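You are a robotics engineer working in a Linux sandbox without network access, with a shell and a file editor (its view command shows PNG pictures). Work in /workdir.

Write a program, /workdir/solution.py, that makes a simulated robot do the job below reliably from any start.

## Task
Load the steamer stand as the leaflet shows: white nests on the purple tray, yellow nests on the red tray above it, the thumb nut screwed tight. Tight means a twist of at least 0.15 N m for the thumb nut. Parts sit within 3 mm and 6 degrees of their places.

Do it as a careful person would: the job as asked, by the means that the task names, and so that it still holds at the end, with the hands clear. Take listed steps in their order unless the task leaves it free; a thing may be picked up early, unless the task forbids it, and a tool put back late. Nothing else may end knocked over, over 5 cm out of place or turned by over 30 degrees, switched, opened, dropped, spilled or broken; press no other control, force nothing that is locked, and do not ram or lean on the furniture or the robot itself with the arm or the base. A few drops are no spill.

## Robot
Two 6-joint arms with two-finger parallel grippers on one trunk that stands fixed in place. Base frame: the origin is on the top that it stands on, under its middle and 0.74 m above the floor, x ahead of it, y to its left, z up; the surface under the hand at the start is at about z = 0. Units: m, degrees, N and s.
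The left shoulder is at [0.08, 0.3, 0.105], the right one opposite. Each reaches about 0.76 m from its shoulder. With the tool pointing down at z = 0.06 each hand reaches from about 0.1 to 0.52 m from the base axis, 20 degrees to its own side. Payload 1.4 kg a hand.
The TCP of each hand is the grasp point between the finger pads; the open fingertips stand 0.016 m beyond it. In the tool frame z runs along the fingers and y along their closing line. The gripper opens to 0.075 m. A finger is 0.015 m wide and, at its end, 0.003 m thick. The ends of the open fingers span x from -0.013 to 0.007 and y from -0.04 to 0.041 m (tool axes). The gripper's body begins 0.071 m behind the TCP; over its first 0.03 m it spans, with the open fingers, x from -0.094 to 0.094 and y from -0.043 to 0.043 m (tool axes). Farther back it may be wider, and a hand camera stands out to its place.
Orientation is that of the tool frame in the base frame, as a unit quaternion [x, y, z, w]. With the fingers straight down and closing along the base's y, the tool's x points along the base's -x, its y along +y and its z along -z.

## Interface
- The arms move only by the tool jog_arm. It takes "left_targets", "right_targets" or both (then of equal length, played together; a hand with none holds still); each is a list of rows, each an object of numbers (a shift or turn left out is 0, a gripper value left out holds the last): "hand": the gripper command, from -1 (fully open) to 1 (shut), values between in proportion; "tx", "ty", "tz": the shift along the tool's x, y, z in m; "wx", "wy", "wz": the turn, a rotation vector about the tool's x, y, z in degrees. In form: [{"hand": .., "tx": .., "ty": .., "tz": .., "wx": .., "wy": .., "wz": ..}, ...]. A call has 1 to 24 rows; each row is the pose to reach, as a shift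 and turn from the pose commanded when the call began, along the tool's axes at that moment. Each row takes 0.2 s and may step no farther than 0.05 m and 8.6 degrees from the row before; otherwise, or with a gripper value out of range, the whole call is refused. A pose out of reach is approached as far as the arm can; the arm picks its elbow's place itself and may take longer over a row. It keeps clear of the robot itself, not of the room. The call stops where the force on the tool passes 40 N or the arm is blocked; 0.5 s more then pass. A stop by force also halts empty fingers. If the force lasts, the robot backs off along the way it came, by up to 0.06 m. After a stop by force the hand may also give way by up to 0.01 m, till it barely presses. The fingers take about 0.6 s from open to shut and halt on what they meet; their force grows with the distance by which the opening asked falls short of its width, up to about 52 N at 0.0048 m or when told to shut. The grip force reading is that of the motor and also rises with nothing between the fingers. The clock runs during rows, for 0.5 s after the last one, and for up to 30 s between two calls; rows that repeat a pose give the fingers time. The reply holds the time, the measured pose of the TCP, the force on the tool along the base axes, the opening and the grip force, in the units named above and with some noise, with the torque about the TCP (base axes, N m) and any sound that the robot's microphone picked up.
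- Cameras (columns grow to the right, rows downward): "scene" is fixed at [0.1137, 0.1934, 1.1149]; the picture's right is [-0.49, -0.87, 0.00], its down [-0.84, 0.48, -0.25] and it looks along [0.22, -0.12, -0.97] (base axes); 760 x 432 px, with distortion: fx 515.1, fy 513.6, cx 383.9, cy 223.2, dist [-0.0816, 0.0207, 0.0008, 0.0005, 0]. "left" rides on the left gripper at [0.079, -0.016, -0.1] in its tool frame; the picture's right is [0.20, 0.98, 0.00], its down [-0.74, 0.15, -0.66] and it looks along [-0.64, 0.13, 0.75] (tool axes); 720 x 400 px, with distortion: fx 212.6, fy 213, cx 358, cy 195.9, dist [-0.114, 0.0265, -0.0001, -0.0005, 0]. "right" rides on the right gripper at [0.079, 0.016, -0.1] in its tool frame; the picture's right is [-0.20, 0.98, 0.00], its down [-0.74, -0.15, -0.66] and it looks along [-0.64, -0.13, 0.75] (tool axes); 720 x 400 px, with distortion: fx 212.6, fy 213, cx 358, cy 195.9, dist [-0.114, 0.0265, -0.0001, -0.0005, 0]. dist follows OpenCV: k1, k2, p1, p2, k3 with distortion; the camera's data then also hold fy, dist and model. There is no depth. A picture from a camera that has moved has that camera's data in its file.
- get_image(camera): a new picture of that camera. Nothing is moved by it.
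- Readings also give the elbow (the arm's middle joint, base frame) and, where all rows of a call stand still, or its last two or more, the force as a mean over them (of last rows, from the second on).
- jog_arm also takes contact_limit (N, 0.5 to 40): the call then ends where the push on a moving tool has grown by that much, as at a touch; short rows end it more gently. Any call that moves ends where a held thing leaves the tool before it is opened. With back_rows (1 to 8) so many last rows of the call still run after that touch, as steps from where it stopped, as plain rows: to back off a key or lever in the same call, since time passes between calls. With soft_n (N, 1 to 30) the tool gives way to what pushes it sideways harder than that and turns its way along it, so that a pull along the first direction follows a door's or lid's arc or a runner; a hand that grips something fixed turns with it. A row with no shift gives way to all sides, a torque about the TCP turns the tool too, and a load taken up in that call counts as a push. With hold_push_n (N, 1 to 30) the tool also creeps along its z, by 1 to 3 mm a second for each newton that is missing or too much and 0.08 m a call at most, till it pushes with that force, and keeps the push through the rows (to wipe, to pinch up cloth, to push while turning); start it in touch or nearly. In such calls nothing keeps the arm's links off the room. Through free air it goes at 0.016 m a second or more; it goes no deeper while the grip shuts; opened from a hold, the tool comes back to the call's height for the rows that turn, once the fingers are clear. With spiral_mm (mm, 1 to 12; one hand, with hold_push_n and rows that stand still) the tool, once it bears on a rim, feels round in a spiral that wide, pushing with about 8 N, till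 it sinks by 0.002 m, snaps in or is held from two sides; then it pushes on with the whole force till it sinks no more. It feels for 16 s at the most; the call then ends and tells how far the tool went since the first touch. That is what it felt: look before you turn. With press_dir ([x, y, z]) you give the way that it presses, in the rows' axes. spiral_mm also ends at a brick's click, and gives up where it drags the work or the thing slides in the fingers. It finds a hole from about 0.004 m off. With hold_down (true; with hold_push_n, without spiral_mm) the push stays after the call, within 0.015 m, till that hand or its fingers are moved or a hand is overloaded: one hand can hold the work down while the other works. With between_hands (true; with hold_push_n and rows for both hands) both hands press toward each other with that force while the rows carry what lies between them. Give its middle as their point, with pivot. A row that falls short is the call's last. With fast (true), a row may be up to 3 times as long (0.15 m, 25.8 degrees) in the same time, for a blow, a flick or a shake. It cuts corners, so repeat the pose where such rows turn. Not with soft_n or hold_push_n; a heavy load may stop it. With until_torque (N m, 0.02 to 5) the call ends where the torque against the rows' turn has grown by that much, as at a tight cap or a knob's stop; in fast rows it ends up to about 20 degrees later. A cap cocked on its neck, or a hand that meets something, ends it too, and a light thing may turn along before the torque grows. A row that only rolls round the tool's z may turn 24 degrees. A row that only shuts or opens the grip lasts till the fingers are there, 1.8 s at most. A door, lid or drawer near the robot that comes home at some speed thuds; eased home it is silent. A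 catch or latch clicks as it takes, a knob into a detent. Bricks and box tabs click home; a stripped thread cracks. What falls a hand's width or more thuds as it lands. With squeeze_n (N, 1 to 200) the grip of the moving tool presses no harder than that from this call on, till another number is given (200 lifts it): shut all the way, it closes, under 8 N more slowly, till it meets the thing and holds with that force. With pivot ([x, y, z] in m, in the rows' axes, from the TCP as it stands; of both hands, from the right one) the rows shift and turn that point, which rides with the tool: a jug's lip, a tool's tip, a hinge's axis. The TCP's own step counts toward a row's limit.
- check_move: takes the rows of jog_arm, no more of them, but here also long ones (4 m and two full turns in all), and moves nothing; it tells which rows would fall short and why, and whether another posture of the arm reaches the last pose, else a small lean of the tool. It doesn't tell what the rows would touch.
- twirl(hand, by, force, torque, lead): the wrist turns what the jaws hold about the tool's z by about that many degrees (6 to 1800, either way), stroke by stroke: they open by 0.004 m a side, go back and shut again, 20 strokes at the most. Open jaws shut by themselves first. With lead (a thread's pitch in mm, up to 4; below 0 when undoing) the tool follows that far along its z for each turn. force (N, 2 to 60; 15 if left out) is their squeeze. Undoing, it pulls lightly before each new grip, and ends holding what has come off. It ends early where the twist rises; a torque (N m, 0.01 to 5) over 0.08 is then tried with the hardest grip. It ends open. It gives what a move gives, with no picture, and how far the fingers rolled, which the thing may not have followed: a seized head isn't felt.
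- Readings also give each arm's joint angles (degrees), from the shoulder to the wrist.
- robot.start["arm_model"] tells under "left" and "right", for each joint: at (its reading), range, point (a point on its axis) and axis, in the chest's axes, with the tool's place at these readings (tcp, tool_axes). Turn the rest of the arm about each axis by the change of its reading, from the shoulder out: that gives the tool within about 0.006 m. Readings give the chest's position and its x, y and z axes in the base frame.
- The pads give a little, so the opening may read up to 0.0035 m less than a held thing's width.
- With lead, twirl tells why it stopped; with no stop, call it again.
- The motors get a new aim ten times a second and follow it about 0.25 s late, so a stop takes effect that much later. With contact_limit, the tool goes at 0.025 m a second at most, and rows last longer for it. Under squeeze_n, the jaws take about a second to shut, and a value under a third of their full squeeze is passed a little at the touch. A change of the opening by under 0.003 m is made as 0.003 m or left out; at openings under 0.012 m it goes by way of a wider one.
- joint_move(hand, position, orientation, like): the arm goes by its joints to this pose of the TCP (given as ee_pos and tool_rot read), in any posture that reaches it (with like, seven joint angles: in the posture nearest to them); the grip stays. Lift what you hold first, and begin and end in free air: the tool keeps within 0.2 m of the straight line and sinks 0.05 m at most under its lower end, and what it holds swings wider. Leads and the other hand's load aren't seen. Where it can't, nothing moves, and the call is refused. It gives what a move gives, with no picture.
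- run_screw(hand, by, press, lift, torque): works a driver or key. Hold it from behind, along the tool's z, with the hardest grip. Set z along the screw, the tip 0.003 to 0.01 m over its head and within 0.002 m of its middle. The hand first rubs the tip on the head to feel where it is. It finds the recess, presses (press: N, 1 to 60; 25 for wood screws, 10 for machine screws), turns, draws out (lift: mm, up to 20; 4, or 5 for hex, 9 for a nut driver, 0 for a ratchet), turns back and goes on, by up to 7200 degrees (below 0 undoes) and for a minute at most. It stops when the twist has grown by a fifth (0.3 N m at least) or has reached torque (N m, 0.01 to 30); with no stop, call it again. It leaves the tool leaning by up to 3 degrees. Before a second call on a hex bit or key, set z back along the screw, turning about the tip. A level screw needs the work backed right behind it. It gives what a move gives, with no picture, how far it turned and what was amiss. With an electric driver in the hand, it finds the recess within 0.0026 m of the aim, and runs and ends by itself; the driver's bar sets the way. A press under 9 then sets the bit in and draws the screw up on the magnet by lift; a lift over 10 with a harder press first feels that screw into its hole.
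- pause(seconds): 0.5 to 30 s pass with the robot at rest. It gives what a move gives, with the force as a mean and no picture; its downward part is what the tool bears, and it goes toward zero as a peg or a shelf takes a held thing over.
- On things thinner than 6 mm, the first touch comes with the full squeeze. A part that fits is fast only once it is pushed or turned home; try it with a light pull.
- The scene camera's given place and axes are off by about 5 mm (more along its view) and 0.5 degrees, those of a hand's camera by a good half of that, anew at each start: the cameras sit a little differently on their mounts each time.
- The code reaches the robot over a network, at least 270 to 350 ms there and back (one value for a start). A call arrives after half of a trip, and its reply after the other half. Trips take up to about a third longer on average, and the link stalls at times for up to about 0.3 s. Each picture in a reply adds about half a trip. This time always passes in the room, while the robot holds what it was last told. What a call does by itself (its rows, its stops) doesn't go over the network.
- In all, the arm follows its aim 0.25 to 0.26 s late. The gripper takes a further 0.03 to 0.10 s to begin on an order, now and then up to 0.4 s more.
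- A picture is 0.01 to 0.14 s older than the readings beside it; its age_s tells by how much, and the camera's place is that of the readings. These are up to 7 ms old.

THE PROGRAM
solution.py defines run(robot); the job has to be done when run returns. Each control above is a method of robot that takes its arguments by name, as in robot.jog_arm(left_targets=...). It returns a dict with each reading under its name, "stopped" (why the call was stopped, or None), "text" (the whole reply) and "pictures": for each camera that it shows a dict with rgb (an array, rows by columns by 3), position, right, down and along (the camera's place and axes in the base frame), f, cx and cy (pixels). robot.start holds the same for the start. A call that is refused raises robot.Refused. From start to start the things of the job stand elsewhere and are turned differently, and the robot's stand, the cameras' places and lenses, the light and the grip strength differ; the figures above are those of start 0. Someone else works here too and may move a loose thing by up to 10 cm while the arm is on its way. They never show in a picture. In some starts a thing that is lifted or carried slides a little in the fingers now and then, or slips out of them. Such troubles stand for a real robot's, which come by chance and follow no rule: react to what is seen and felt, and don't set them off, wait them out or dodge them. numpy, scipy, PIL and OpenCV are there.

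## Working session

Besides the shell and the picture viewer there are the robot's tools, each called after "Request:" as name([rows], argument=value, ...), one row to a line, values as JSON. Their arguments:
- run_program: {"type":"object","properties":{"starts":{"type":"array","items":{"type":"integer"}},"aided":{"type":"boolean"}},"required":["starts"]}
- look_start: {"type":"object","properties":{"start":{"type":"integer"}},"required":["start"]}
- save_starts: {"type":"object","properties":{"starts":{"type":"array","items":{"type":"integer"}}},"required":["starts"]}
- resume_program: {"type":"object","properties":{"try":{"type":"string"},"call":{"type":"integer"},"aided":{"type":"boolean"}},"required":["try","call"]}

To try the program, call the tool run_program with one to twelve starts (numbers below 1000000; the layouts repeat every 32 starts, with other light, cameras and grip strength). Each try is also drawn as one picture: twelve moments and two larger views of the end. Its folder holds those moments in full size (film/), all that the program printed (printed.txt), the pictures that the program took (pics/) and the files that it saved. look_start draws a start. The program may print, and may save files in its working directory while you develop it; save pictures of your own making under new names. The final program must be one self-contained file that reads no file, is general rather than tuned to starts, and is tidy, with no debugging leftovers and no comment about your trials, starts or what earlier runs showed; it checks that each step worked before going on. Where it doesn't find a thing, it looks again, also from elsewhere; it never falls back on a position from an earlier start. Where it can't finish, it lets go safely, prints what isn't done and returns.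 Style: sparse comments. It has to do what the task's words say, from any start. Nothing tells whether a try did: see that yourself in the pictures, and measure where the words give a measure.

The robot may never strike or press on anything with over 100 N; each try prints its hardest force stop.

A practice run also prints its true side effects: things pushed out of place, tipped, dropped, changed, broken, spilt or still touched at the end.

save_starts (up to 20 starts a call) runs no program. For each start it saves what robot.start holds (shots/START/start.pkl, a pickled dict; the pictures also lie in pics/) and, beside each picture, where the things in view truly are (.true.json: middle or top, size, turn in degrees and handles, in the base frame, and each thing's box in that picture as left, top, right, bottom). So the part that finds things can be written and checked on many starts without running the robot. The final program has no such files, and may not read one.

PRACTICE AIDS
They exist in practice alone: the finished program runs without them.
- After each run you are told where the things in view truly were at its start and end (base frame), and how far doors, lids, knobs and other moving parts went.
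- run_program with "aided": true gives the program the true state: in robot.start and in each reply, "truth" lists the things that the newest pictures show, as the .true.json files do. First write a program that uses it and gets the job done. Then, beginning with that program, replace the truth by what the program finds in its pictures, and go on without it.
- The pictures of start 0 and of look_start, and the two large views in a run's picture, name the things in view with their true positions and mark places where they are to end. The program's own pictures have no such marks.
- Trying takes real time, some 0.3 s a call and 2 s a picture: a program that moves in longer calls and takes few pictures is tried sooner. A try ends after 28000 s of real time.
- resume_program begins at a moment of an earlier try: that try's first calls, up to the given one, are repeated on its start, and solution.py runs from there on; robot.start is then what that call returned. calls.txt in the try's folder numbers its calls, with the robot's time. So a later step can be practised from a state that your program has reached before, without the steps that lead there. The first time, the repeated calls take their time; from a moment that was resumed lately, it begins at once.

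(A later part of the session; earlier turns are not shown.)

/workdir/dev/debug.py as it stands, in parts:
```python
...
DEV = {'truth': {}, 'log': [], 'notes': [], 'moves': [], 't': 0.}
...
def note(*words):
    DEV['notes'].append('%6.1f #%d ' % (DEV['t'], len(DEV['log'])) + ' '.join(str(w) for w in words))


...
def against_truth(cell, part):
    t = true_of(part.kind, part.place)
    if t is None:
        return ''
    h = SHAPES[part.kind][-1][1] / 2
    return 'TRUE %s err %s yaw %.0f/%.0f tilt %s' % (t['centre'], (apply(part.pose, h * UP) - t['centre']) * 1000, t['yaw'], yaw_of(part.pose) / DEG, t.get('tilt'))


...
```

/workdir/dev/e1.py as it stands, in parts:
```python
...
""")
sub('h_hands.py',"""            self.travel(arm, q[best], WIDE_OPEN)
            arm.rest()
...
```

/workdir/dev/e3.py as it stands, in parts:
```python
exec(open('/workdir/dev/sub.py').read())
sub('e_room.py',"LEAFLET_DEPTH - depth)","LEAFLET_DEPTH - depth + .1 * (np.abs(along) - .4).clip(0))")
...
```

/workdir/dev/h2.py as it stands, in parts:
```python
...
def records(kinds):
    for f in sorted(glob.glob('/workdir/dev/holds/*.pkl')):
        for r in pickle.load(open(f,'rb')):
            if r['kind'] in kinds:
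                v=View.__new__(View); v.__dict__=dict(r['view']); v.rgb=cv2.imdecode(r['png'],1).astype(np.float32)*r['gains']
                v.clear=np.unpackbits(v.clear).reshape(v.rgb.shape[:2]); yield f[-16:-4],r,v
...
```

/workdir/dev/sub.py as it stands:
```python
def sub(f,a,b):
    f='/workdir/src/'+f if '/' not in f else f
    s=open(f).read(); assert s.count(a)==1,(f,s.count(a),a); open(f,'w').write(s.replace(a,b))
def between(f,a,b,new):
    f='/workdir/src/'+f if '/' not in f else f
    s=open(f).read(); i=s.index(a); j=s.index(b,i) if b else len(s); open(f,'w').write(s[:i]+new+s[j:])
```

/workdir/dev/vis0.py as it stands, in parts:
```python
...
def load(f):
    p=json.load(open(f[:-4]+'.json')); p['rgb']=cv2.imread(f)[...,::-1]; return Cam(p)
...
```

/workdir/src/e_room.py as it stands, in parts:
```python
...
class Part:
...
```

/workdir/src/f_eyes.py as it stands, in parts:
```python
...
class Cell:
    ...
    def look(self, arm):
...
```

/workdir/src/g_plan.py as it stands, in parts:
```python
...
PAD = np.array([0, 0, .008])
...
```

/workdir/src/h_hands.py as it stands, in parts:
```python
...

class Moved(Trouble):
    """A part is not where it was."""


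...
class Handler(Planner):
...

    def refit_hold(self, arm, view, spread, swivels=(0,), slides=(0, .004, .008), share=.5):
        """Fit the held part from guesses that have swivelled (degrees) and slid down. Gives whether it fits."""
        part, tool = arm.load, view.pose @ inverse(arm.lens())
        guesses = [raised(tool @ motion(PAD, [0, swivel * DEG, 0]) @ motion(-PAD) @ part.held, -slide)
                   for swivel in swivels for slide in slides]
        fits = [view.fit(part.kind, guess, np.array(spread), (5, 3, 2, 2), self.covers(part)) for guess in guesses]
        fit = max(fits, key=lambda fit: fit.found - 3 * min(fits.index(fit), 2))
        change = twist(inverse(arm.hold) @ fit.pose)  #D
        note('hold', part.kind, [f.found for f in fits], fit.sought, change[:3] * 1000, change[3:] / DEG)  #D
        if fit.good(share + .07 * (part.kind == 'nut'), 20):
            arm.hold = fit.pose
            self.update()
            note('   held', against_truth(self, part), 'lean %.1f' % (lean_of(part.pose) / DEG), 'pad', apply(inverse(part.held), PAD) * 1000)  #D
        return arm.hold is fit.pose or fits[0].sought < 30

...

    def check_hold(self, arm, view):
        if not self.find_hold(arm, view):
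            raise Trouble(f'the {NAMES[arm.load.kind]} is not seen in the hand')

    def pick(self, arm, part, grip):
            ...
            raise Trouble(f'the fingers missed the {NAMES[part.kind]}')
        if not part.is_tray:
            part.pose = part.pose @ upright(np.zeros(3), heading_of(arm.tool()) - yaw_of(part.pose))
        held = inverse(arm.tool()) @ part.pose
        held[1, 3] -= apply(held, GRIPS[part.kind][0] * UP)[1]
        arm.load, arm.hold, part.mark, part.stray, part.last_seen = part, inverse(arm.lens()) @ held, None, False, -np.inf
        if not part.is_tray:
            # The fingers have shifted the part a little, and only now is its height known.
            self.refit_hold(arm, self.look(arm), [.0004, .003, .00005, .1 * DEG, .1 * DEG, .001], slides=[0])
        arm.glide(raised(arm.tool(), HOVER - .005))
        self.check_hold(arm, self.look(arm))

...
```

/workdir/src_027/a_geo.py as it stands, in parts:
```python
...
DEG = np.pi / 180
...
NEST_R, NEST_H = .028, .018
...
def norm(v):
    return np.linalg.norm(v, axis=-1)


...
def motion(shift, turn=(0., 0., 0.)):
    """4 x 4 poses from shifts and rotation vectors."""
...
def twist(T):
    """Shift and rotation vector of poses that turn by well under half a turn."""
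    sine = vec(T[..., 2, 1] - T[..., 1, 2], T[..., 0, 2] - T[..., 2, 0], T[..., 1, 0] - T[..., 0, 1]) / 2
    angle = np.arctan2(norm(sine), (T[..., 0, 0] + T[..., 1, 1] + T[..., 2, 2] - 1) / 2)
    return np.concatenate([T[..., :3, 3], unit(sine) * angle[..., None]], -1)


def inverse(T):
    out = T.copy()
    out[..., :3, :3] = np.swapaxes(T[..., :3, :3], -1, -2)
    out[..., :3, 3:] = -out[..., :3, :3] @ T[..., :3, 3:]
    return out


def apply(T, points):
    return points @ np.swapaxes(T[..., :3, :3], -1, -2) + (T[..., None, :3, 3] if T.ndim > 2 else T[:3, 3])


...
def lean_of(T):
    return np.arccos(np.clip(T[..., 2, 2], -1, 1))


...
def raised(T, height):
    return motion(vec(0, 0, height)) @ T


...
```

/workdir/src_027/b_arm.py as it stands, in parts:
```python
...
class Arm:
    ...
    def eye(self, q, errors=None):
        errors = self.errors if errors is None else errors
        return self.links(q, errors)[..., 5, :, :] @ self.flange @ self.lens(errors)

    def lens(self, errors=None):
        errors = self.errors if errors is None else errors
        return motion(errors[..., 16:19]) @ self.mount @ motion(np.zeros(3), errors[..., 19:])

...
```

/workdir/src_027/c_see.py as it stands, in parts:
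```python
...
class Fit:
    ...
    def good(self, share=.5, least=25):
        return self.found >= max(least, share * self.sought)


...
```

```bash
cd /workdir && cat > /tmp/e.py <<'E'
exec(open('/workdir/dev/sub.py').read())
between('h_hands.py','    def refit_hold(','    def check_hold(','''    def hold_fit(self, arm, view, spread, swivels=(0,), slides=(0,)):
        """The best fit of the held part from guesses that have swivelled (degrees) and slid down."""
        part, tool = arm.load, view.pose @ inverse(arm.lens())
        guesses = [raised(tool @ motion(PAD, [0, swivel * DEG, 0]) @ motion(-PAD) @ part.held, -slide)
                   for swivel in swivels for slide in slides]
        fits = [view.fit(part.kind, guess, spread, (5, 3, 2, 2), self.covers(part)) for guess in guesses]
        return max(fits, key=lambda fit: fit.found - 3 * min(fits.index(fit), 2))

    def accept_hold(self, arm, fit):
        part = arm.load
        change = twist(inverse(arm.hold) @ fit.pose)  #D
        note('hold', part.kind, [fit.found], fit.sought, change[:3] * 1000, change[3:] / DEG)  #D
        if fit.good(.57 if part.kind == 'nut' else .5, 20):
            arm.hold = fit.pose
            self.update()
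            note('   held', against_truth(self, part), 'lean %.1f' % (lean_of(part.pose) / DEG), 'pad', apply(inverse(part.held), PAD) * 1000)  #D
        return arm.hold is fit.pose

    def find_hold(self, arm, view):
        """Measure how the part lies in the hand, where it may slide down or swivel. Gives whether it is there."""
        part = arm.load
        spread = TRAY_PLAY if part.is_tray else PLAY
        fit = self.hold_fit(arm, view, spread, slides=(0, .004, .008))
        if part.radius == NEST_R and (inverse(arm.hold) @ fit.pose)[2, 3] > .001:
            # Seen from above, a nest's height is doubtful, and it cannot have slid upward.
            fit = self.hold_fit(arm, view, PLAY * LEVEL)
        if not fit.good(.65):
            swivelled = self.hold_fit(arm, view, spread, range(-40, 41, 8 if part.is_tray else 4), (0, .006))
            if swivelled.good(.62) and swivelled.found > fit.found + .25 * swivelled.sought:
                fit = swivelled
        if self.accept_hold(arm, fit):
            return True
        return fit.sought < 30 if part.is_tray else abs(arm.width - 2 * part.radius) < .0035

''')
sub('h_hands.py','''            self.refit_hold(arm, self.look(arm), [.0004, .003, .00005, .1 * DEG, .1 * DEG, .001], slides=[0])
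''','''            self.accept_hold(arm, self.hold_fit(arm, self.look(arm), PLAY * [4, 1, 1, .5, .5, 1] * LEVEL))
''')
sub('h_hands.py','''

class Moved(Trouble):''','''# How far a small part and a tray are expected to shift and turn in the fingers; LEVEL keeps the height.
PLAY = np.array([.0001, .003, .002, .2 * DEG, .2 * DEG, .001])
TRAY_PLAY = np.array([.003, .003, .003, 4 * DEG, 4 * DEG, .1])
LEVEL = np.array([1, 1, .025, 1, 1, 1])


class Moved(Trouble):''')
E
python /tmp/e.py; sed -n 1,14p src/h_hands.py; cat > dev/h4.py <<'E'
exec(open('/workdir/dev/h2.py').read())
class A: pass
class J(Handler):
    def __init__(s): pass
    def covers(s,p): return s.cov
    def update(s): s.arm.load.held=s.arm.lens()@s.arm.hold
key=None; j=J(); bad=0; n=0
for run,r,v in records(sys.argv[1].split(',')):
    if key!=(run,r['carry']):
        key=(run,r['carry']); a=j.arm=A(); a.hold=first=r['hold']; a.load=Part(r['kind'],np.eye(4))
    a.lens=lambda:r['lens']; a.width=r['width']; j.cov=r['covers']; j.update(); t=time.time()
    ok=j.find_hold(a,v); n+=1
    d=twist(inverse(r['after'])@a.hold); c=twist(inverse(first)@a.hold)
    if not ok or norm(d[:3])>.0012 or norm(d[3:])>2*DEG or abs(c[4])>3*DEG: print(run,r['n'],r['kind'],r['caller'],ok,r['ok'],'vs old',(d[:3]*1000).round(1),(d[3:]/DEG).round(0),'total',(c[:3]*1000).round(1),(c[3:]/DEG).round(0),'true tilt',r['true'] and r['true']['tilt'],DEV['notes'][-1][:40] if 'held' not in DEV['notes'][-1] else DEV['notes'][-2][10:40],'%.2fs'%(time.time()-t))
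print(n)
E
export OMP_NUM_THREADS=1 OPENBLAS_NUM_THREADS=1; (python dev/h4.py purple,red,nut > /tmp/o2.txt &) ; python dev/h4.py white,yellow; sleep 5; cat /tmp/o2.txt
```

```text
# ---------------------------------------------------------------- picking and placing

SEARCH = .0013 * np.sqrt(np.arange(8))[:, None] * polar(2.4 * np.arange(8))
# How far a small part and a tray are expected to shift and turn in the fingers; LEVEL keeps the height.
PLAY = np.array([.0001, .003, .002, .2 * DEG, .2 * DEG, .001])
TRAY_PLAY = np.array([.003, .003, .003, 4 * DEG, 4 * DEG, .1])
LEVEL = np.array([1, 1, .025, 1, 1, 1])


class Moved(Trouble):
    """A part is not where it was."""

027_start201 294 white seat_nest True True vs old [-9.1  0.9  2.5] [ 1. -3.  0.] total [0.  0.3 0.2] [-0. -0.  0.] true tilt 0    0.0 #0 hold white [37] 75 [ 0.02 -1.1 0.22s
027_start201 296 white seat_nest True True vs old [-9.  -0.8  2.5] [ 1. -3.  0.] total [ 0.  -0.5  0. ] [-0. -0.  0.] true tilt 4 hold white [42] 76 [ 0.02 -0.7 0.22s
027_start201 306 white seat_nest True True vs old [-9.  -0.9  2.2] [ 1. -3.  0.] total [ 0.1 -0.6  0.1] [-0.  0.  0.] true tilt 4 hold white [39] 76 [ 0.01 -0.1 0.21s
027_start201 313 white seat_nest True True vs old [-9.  -0.1  1.9] [ 1. -3.  0.] total [ 0.1 -0.6  0.1] [-0.  0.  0.] true tilt 4    0.0 #0 hold white [35] 77 [-0.27  1.4 0.21s
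027_start212 261 white pick True True vs old [-2.4  0.1  0.9] [1. 1. 0.] total [-1.1 -0.1 -1. ] [-0.  4.  0.] true tilt 0 hold white [55] 74 [-1.09 -0.1 0.22s
027_start212 265 white seat_nest True True vs old [-2.3  0.2  0.8] [1. 1. 0.] total [-1.  -0.1 -1.2] [-0.  4.  0.] true tilt 4 hold white [49] 74 [ 0.07  0.0 0.01s
027_start212 267 white seat_nest True True vs old [-2.4  0.4  0.7] [1. 1. 0.] total [-1.1 -0.2 -1. ] [-0.  4.  0.] true tilt 6 hold white [49] 74 [-0.07 -0.0 0.01s
029_start240 437 yellow pick True True vs old [-0.  -0.2 -2.9] [-0. -0.  0.] total [-0.2 -0.6  0. ] [-0. -0.  0.] true tilt 1 hold yellow [60] 75 [-0.17 -0. 0.02s
029_start240 441 yellow seat_nest True True vs old [ 0.  -0.4 -4.2] [-0. -0. -0.] total [-0.  -0.3  0. ] [-0.  0. -0.] true tilt 0 hold yellow [67] 75 [0.15 0.29 0.02s
029_start240 443 yellow seat_nest True True vs old [ 0.1 -0.5 -5. ] [-0.  0.  0.] total [-0. -0.  0.] [-0.  0. -0.] true tilt 3 hold yellow [55] 74 [0.01 0.31 0.02s
029_start240 450 yellow seat_nest True True vs old [ 0.7 -0.2 -1.9] [-0. -4.  0.] total [0.6 0.4 3.9] [-0. -4.  0.] true tilt 4 hold yellow [69] 73 [0.61 0.35 0.23s
029_start240 458 yellow seat_nest True True vs old [ 0.8 -0.3 -2.5] [-0. -4.  0.] total [0.7 0.3 3.9] [-0. -4.  0.] true tilt 3 hold yellow [69] 73 [ 0.09 -0. 0.02s
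029_start240 466 yellow seat_nest True True vs old [ 0.8 -0.2 -2.5] [-0. -4.  0.] total [0.9 0.1 3.9] [-0. -4.  0.] true tilt 4 hold yellow [56] 73 [ 0.18 -0. 0.02s
029_start240 474 yellow seat_nest True True vs old [ 0.8 -0.3 -2.4] [-0. -4.  0.] total [0.9 0.  3.9] [-0. -3.  0.] true tilt 4 hold yellow [66] 73 [ 0.07 -0. 0.02s
029_start240 482 yellow seat_nest True True vs old [ 0.8 -0.3 -2.6] [-0. -4.  0.] total [0.9 0.  3.9] [-0. -3.  0.] true tilt 3 hold yellow [61] 73 [ 0.01 -0. 0.02s
029_start240 490 yellow recover True True vs old [ 0.9 -0.4 -2.9] [-0. -3.  0.] total [ 1.2 -0.1  4. ] [-0. -3.  0.] true tilt 0 hold yellow [58] 74 [ 0.26 -0. 0.02s
029_start240 492 yellow put_aside True True vs old [ 0.8 -0.1 -0.5] [-0. -4.  0.] total [ 1.2 -0.2  4. ] [-0. -3.  0.] true tilt 4 hold yellow [66] 74 [ 0.04 -0. 0.02s
029_start241 255 white seat_nest True True vs old [ 0.1 -0.5 -1.7] [-0.  0. -0.] total [ 0.1 -0.3 -1.3] [0. 0. 0.] true tilt 3 hold white [35] 70 [ 0.04 -0.6 0.21s
029_start246 311 white pick True True vs old [ 2.2 -0.8 -1.6] [ -0. -16.  -0.] total [ 2.3 -0.8  2.5] [ -0. -16.  -0.] true tilt 18 hold white [61] 68 [ 2.28 -0.7 0.23s
029_start246 315 white seat_nest True True vs old [ 2.4 -1.  -2.1] [ -0. -16.  -0.] total [ 2.5 -0.7  2. ] [  0. -16.  -0.] true tilt 18 hold white [65] 67 [ 0.06  0.0 0.02s
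029_start246 317 white seat_nest True True vs old [ 2.5 -0.7 -2.5] [ -0. -16.  -0.] total [ 2.6 -0.7  1.9] [  0. -16.  -0.] true tilt 19 hold white [65] 67 [ 0.04 -0.0 0.02s
029_start246 323 white seat_nest True True vs old [ 2.2 -0.7 -1.1] [ -0. -16.  -0.] total [ 2.2 -1.1 -1.4] [  0. -16.  -0.] true tilt 3 hold white [49] 70 [-1.26 -0.3 0.02s
511
027_start210 194 purple sinks_to True True vs old [0. 0. 0.] [0. 0. 0.] total [-3.3  2.4  0.7] [2. 4. 1.] true tilt 1 hold purple [190] 268 [-1.16   0.03s
027_start210 196 purple sinks_to True True vs old [0. 0. 0.] [0. 0. 0.] total [-3.3  2.3  0.7] [2. 4. 1.] true tilt 1 hold purple [192] 261 [-0.03 - 0.03s
027_start210 198 purple sinks_to True True vs old [0. 0. 0.] [0. 0. 0.] total [-3.2  2.4  0.7] [2. 4. 1.] true tilt 0 hold purple [200] 273 [ 0.13   0.03s
027_start210 202 purple sinks_to True True vs old [0. 0. 0.] [0. 0. 0.] total [-3.   2.4  0.7] [3. 4. 3.] true tilt 1 hold purple [196] 274 [-0.83   0.03s
027_start210 204 purple sinks_to True True vs old [0. 0. 0.] [0. 0. 0.] total [-3.1  2.3  0.7] [3. 4. 3.] true tilt 0 hold purple [200] 274 [-0.1  - 0.03s
027_start223 193 purple sinks_to True True vs old [0. 0. 0.] [0. 0. 0.] total [-4.7  1.2  0.6] [1. 4. 4.] true tilt 1 hold purple [192] 254 [-1.38   0.03s
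027_start223 195 purple sinks_to True True vs old [0. 0. 0.] [0. 0. 0.] total [-4.7  1.2  0.6] [1. 4. 4.] true tilt 0 hold purple [192] 256 [-0.02   0.03s
441
```

```bash
cd /workdir && wc -l src/*.py && cp -r src src_030 && ls runs 2>/dev/null | tail -5; ls
```

```text
   134 src/a_geo.py
   294 src/b_arm.py
   315 src/c_see.py
    86 src/d_map.py
   202 src/e_room.py
   311 src/f_eyes.py
   182 src/g_plan.py
   307 src/h_hands.py
   110 src/i_nut.py
   175 src/j_job.py
  2116 total
029_start248
029_start250
029_start251
029_start253
029_start254
dev
pics
runs
shots
solution.py
src
src_020
src_021
src_026
src_027
src_030
start0
```

```bash
cd /workdir && cat src/h_hands.py
```

```text
# ---------------------------------------------------------------- picking and placing

SEARCH = .0013 * np.sqrt(np.arange(8))[:, None] * polar(2.4 * np.arange(8))
# How far a small part and a tray are expected to shift and turn in the fingers; LEVEL keeps the height.
PLAY = np.array([.0001, .003, .002, .2 * DEG, .2 * DEG, .001])
TRAY_PLAY = np.array([.003, .003, .003, 4 * DEG, 4 * DEG, .1])
LEVEL = np.array([1, 1, .025, 1, 1, 1])


class Moved(Trouble):
    """A part is not where it was."""


class Unseen(Trouble):
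    """A part does not show where it should."""


class Handler(Planner):
    """Picking up, carrying and setting down."""

    def lose(self, part):
        """Forget where a part is: it may have fallen anywhere."""
        self.parts.remove(part)
        self.stack[:] = [other for other in self.stack if other is not part]
        self.fallen.add(part.kind)

    def confirm(self, arm, part, within):
        """Measure the part with the hand's camera; it must be within so much of where it was.

        It may be hidden from this view if one of the last few showed it.
        """
        view = self.look(arm)
        off = self.measure(view, part)
        if off is None and self.looks > part.last_seen + 3:
            raise Unseen(f'the {NAMES[part.kind]} is not to be seen')
        if off is not None and off > within:
            raise Moved(f'the {NAMES[part.kind]} has moved')
        return view

    def posture(self, arm, goal):
        q, reached = arm.solve(goal, margin=DEG)
        if not reached:
            raise OutOfReach(f'the {arm.name} arm cannot reach there')
        return q

    def approach(self, arm, part, offset, width=None):
        """Bring the tool to `offset` from the part, with a look at it before the last stretch."""
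        self.park(self.other(arm))
        self.travel(arm, self.posture(arm, part.pose @ offset), width, short=.07)
        view = self.look(arm)
        if self.in_sight(view, part, .35) and (self.measure(view, part) or 0) > .02:
            raise Moved(f'the {NAMES[part.kind]} has moved')
        self.travel(arm, self.posture(arm, part.pose @ offset), width)
        return self.confirm(arm, part, .02)

    def hold_fit(self, arm, view, spread, swivels=(0,), slides=(0,)):
        """The best fit of the held part from guesses that have swivelled (degrees) and slid down."""
        part, tool = arm.load, view.pose @ inverse(arm.lens())
        guesses = [raised(tool @ motion(PAD, [0, swivel * DEG, 0]) @ motion(-PAD) @ part.held, -slide)
                   for swivel in swivels for slide in slides]
        fits = [view.fit(part.kind, guess, spread, (5, 3, 2, 2), self.covers(part)) for guess in guesses]
        return max(fits, key=lambda fit: fit.found - 3 * min(fits.index(fit), 2))

    def accept_hold(self, arm, fit):
        part = arm.load
        change = twist(inverse(arm.hold) @ fit.pose)  #D
        note('hold', part.kind, [fit.found], fit.sought, change[:3] * 1000, change[3:] / DEG)  #D
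        if fit.good(.57 if part.kind == 'nut' else .5, 20):
            arm.hold = fit.pose
            self.update()
            note('   held', against_truth(self, part), 'lean %.1f' % (lean_of(part.pose) / DEG), 'pad', apply(inverse(part.held), PAD) * 1000)  #D
        return arm.hold is fit.pose

    def find_hold(self, arm, view):
        """Measure how the part lies in the hand, where it may slide down or swivel. Gives whether it is there."""
        part = arm.load
        spread = TRAY_PLAY if part.is_tray else PLAY
        fit = self.hold_fit(arm, view, spread, slides=(0, .004, .008))
        if part.radius == NEST_R and (inverse(arm.hold) @ fit.pose)[2, 3] > .001:
            # Seen from above, a nest's height is doubtful, and it cannot have slid upward.
            fit = self.hold_fit(arm, view, PLAY * LEVEL)
        if not fit.good(.65):
            swivelled = self.hold_fit(arm, view, spread, range(-40, 41, 8 if part.is_tray else 4), (0, .006))
            if swivelled.good(.62) and swivelled.found > fit.found + .25 * swivelled.sought:
                fit = swivelled
        if self.accept_hold(arm, fit):
            return True
        return fit.sought < 30 if part.is_tray else abs(arm.width - 2 * part.radius) < .0035

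    def check_hold(self, arm, view):
        if not self.find_hold(arm, view):
            raise Trouble(f'the {NAMES[arm.load.kind]} is not seen in the hand')

    def pick(self, arm, part, grip):
        _, width, squeeze, opening = GRIPS[part.kind]
        try:
            self.approach(arm, part, raised(grip, HOVER), opening)
        except Unseen:
            self.parts.remove(part)
            self.false_alarms.append((part.kind, part.place))
            raise
        arm.glide(raised(part.pose @ grip, .018))
        self.confirm(arm, part, .006)
        arm.glide(part.pose @ grip)
        self.confirm(arm, part, .004)
        arm.settle(part.pose @ grip, PAD, (.0015, .0012, 2 * DEG), tries=4)
        for _ in range(3):
            arm.grip(0, squeeze)
            if arm.width < width + .002:
                break
        note('gripped', part.kind, 'width %.1f' % (arm.width * 1000), arm.reply[arm.name + '_grip_force'])  #D
        if abs(arm.width - width) > .005:
            raise Trouble(f'the fingers missed the {NAMES[part.kind]}')
        if not part.is_tray:
            part.pose = part.pose @ upright(np.zeros(3), heading_of(arm.tool()) - yaw_of(part.pose))
        held = inverse(arm.tool()) @ part.pose
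        held[1, 3] -= apply(held, GRIPS[part.kind][0] * UP)[1]
        arm.load, arm.hold, part.mark, part.stray, part.last_seen = part, inverse(arm.lens()) @ held, None, False, -np.inf
        if not part.is_tray:
            # The fingers have shifted the part a little, and only now is its height known.
            self.accept_hold(arm, self.hold_fit(arm, self.look(arm), PLAY * [4, 1, 1, .5, .5, 1] * LEVEL))
        arm.glide(raised(arm.tool(), HOVER - .005))
        self.check_hold(arm, self.look(arm))

    def best_turn(self, arm, seat):
        """The turn on its seat at which the held part is best set down."""
        part = arm.load
        turns = upright(np.zeros(3), TURNS[::9] if part.is_tray and seat.base else np.arange(0, 360, 5) * DEG)
        costs = self.place_costs(arm, part.kind, seat, turns @ inverse(part.held))
        if not np.isfinite(costs.min()):
            raise Trouble(f'the {NAMES[part.kind]} cannot be set down from this grip')
        return turns[costs.argmin()]

    def let_go(self, arm, rise):
        part = arm.load
        self.update()
        arm.grip(GRIPS[part.kind][1] + .009)
        arm.load, part.held = None, None
        arm.glide(raised(arm.tool(), rise))

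    def lower(self, arm, seat):
        """Lower the held part with the shoulder alone, until it rests. Gives how far over its seat that is."""
        part = arm.load
        for _ in range(3):
            arm.glide_shoulder(arm.lowered(arm.q, part.held[:3, 3], seat.height - .0015)[1])
            self.update()
            if part.place[2] < seat.height + .0012:
                break
        note('lowered', (part.place - seat.pose[:3, 3]) * 1000, arm.reply[arm.name + '_ft_force'])  #D
        return part.place[2] - seat.height

    def start_on_stud(self, arm, goal):
        """Line the held part up with the stud and lower it. Gives whether it went over the tip."""
        part = arm.load
        arm.settle(goal, part.held[:3, 3], (.0005, .001, 2 * DEG), hovering=True)
        arm.glide_shoulder(arm.lowered(arm.q, part.held[:3, 3], STUD_Z - .009)[1])
        self.check_hold(arm, self.look(arm))
        note('on stud', (part.place - (goal @ part.held)[:3, 3]) * 1000, arm.reply[arm.name + '_ft_force'])  #D
        return part.place[2] < STUD_Z - .0035

    def set_down(self, arm, seat):
        """Put the held part on the table."""
        part = arm.load
        spot_pose = seat.pose @ self.best_turn(arm, seat)
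        self.park(self.other(arm))
        self.travel(arm, self.posture(arm, raised(spot_pose @ inverse(part.held), HOVER)))
        self.find_hold(arm, self.look(arm))
        arm.glide(raised(spot_pose @ inverse(part.held), .008))
        rests_high = self.lower(arm, seat) > .004
        self.let_go(arm, HOVER)
        part.pose, part.stray = upright(part.place * [1, 1, rests_high], yaw_of(part.pose)), rests_high
        self.confirm(arm, part, .02)

    def seat_nest(self, arm, seat):
        nest, tray = arm.load, seat.base
        turn = self.best_turn(arm, seat)

        def goal(aside):
            return motion(aside) @ seat.pose @ turn @ inverse(nest.held)

        tray.mark = None
        self.check_hold(arm, self.approach(arm, tray, inverse(tray.pose) @ goal((seat.lift - .005) * UP)))
        for aside in 1.2 * SEARCH[[0, 0, 1, 2, 3, 4]]:
            arm.hover(goal(aside), .011)
            self.check_hold(arm, self.confirm(arm, tray, .006))
            arm.settle(goal(aside), nest.held[:3, 3], (.0005, .001, 2 * DEG), hovering=True)
            if self.lower(arm, seat) < .002 and norm((nest.place - seat.pose[:3, 3])[:2]) < .0018 + norm(aside):
                break
        else:
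            raise Trouble(f'the {NAMES[nest.kind]} does not go into its ring')
        self.let_go(arm, .035)
        nest.seat = seat
        self.stack.append(nest)
        if not self.settled(self.confirm(arm, tray, .01), nest):
            self.inspect(arm, [nest], 0)

    def settled(self, view, nest):
        """Whether the view tells if a nest is in its ring. If it is out, it counts as loose again."""
        spread = np.array([.004, .004, .0003, .5 * DEG, .5 * DEG, .001])
        fit = view.fit(nest.kind, nest.pose, spread, (6, 4, 2, 2), self.covers(nest))
        if not fit.good(.58):
            fit = view.fit(nest.kind, view.snap(nest.kind, nest.pose, .016), spread, (4, 3, 2, 2), self.covers(nest))
        seen = view.pose @ fit.pose
        off = norm((seen - nest.pose)[:2, 3])
        note('NEST', fit.found, fit.sought, (seen - nest.pose)[:3, 3] * 1000, 'lean %.1f' % (lean_of(seen) / DEG), against_truth(self, nest), against_truth(self, self.top()))  #D
        if not (fit.good(.58, 38) and off < .0027 or fit.good(.7, 50) and off > .0035):
            return False
        if off > .003:
            print(f'a {NAMES[nest.kind]} is out of its ring')
            self.stack.remove(nest)
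            nest.pose, nest.seat, nest.stray = seen, None, True
        return True

    def inspect(self, arm, nests, least=2):
        """Look down on the top tray, at least so many times, until each of these nests has been made out."""
        tray, sides = self.top(), []
        self.park(self.other(arm))
        for turn in range(10):
            if len(sides) >= least and not nests:
                return
            target = nests[turn % len(nests)] if nests and (sides or not least) else tray
            view = self.look_from_new_side(arm, target.place + SHAPES[target.kind][-1][1] * UP, sides, 8)
            if view and self.measure(view, tray) is not None:
                sides.append(bearing_of(view.pose[:3, 3] - tray.place))
                nests = [nest for nest in nests if not self.settled(view, nest)]
        if not sides:
            raise Unseen(f'the {NAMES[tray.kind]} is not to be seen')
        for nest in nests:
            print(f'a {NAMES[nest.kind]} does not show in its ring')
            self.lose(nest)

    def look_from_new_side(self, arm, target, sides, steepness):
        """A close view from a bearing that differs from `sides`, the steeper the higher `steepness` is."""
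        q = self.viewpoints(arm, target, .15, .24)
        if len(q):
            rays = unit(arm.eye(q)[:, :3, 3] - target)
            new = np.abs(wrap(bearing_of(rays)[:, None] - np.array(sides), np.pi / 2)).min(1, initial=25 * DEG)
            merit = new / (25 * DEG) - .3 * np.abs(q - arm.q).max(1) + steepness * rays[:, 2]
            return self.look_from(arm, q[merit.argmax()])

    def study_stand(self, arm):
        """Measure the stand from several sides: the turn of its square post, or the nests on its top tray."""
        stand, sides, votes = self.top(), [], []
        stand.mark = None
        if stand.is_tray:
            return self.inspect(arm, [part for part in self.stack if part.seat.base is stand and part.kind != 'nut'])
        self.park(self.other(arm))
        for _ in range(6):
            view = self.look_from_new_side(arm, stand.place + .05 * UP, sides, -1)
            off = view and self.measure(view, stand)
            if off is None:
                continue
            if off > .008:
                sides, votes = [], []
            sides.append(bearing_of(view.pose[:3, 3] - stand.place))
            votes.append(post_votes(view, stand.place))
            note('votes', votes[-1].argmax(), '%.1f' % np.ptp(votes[-1]))  #D
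            if len(votes) == 3:
                stand.square = POST_YAWS[sum(votes).argmax()] - yaw_of(stand.pose)
                note('stand', against_truth(self, stand), 'square %.0f' % (stand.square / DEG))  #D
                return
        raise Unseen('the stand is not to be seen')

    def seat_tray(self, arm, seat):
        tray = arm.load
        turn = self.best_turn(arm, seat)

        def goal(height, yaw=0., aside=np.zeros(3)):
            return motion(aside) @ raised(seat.pose @ turn @ upright(np.zeros(3), yaw) @ inverse(tray.held), height - seat.height)

        def sinks_to(height, yaw=0.):
            arm.glide(goal(height, yaw), .03, free=False)
            self.check_hold(arm, self.look(arm))
            note('down', '%.3f' % height, '%.0f' % (yaw / DEG), twist(inverse(goal(height) @ tray.held) @ tray.pose) * np.repeat([1000, 1 / DEG], 3), arm.reply[arm.name + '_ft_force'], against_truth(self, seat.base))  #D
            return tray.place[2] < height + .004

        def turned():
            return wrap(yaw_of(tray.pose) - yaw_of(seat.pose @ turn))

        self.travel(arm, self.posture(arm, goal(STUD_Z + .012)))
        if (self.watch(self.other(arm), seat.base) or 0) > .007:
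            raise Moved('the stand has moved')
        for aside in 1.5 * SEARCH[:5]:
            self.check_hold(arm, self.look(arm))
            arm.hover(goal(STUD_Z - .001, 0, aside), .009)
            if self.start_on_stud(arm, goal(STUD_Z - .001, 0, aside)):
                break
        else:
            raise Trouble(f'the {NAMES[tray.kind]} does not go over the stud')
        if not any(sinks_to(POST_Z - .012, yaw * DEG) or tray.place[2] < POST_Z - .004
                   for yaw in (0, 4, -4, 9, -9, 15, -15, 22, -22)):
            raise Trouble(f'the {NAMES[tray.kind]} does not go onto the post')
        entry, stops = turned(), []
        for way in (7 * DEG, -7 * DEG):
            sinks_to(POST_Z - .018, entry + way)
            stops.append(turned())
        yaw = np.mean(stops)
        for height in np.linspace(POST_Z - .018, seat.height, 3)[1:]:
            if not any(sinks_to(height - .001, yaw + wiggle * DEG) for wiggle in (0, 3, -3, 0)):
                raise Trouble(f'the {NAMES[tray.kind]} sticks on the post')
        self.let_go(arm, STUD_Z - seat.height - .02)
        seat.offset, tray.seat, seat.base.mark = seat.offset @ turn @ upright(np.zeros(3), yaw), seat, None
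        self.stack.append(tray)
        tray.pose = seat.pose
        self.confirm(arm, tray, .02)
```

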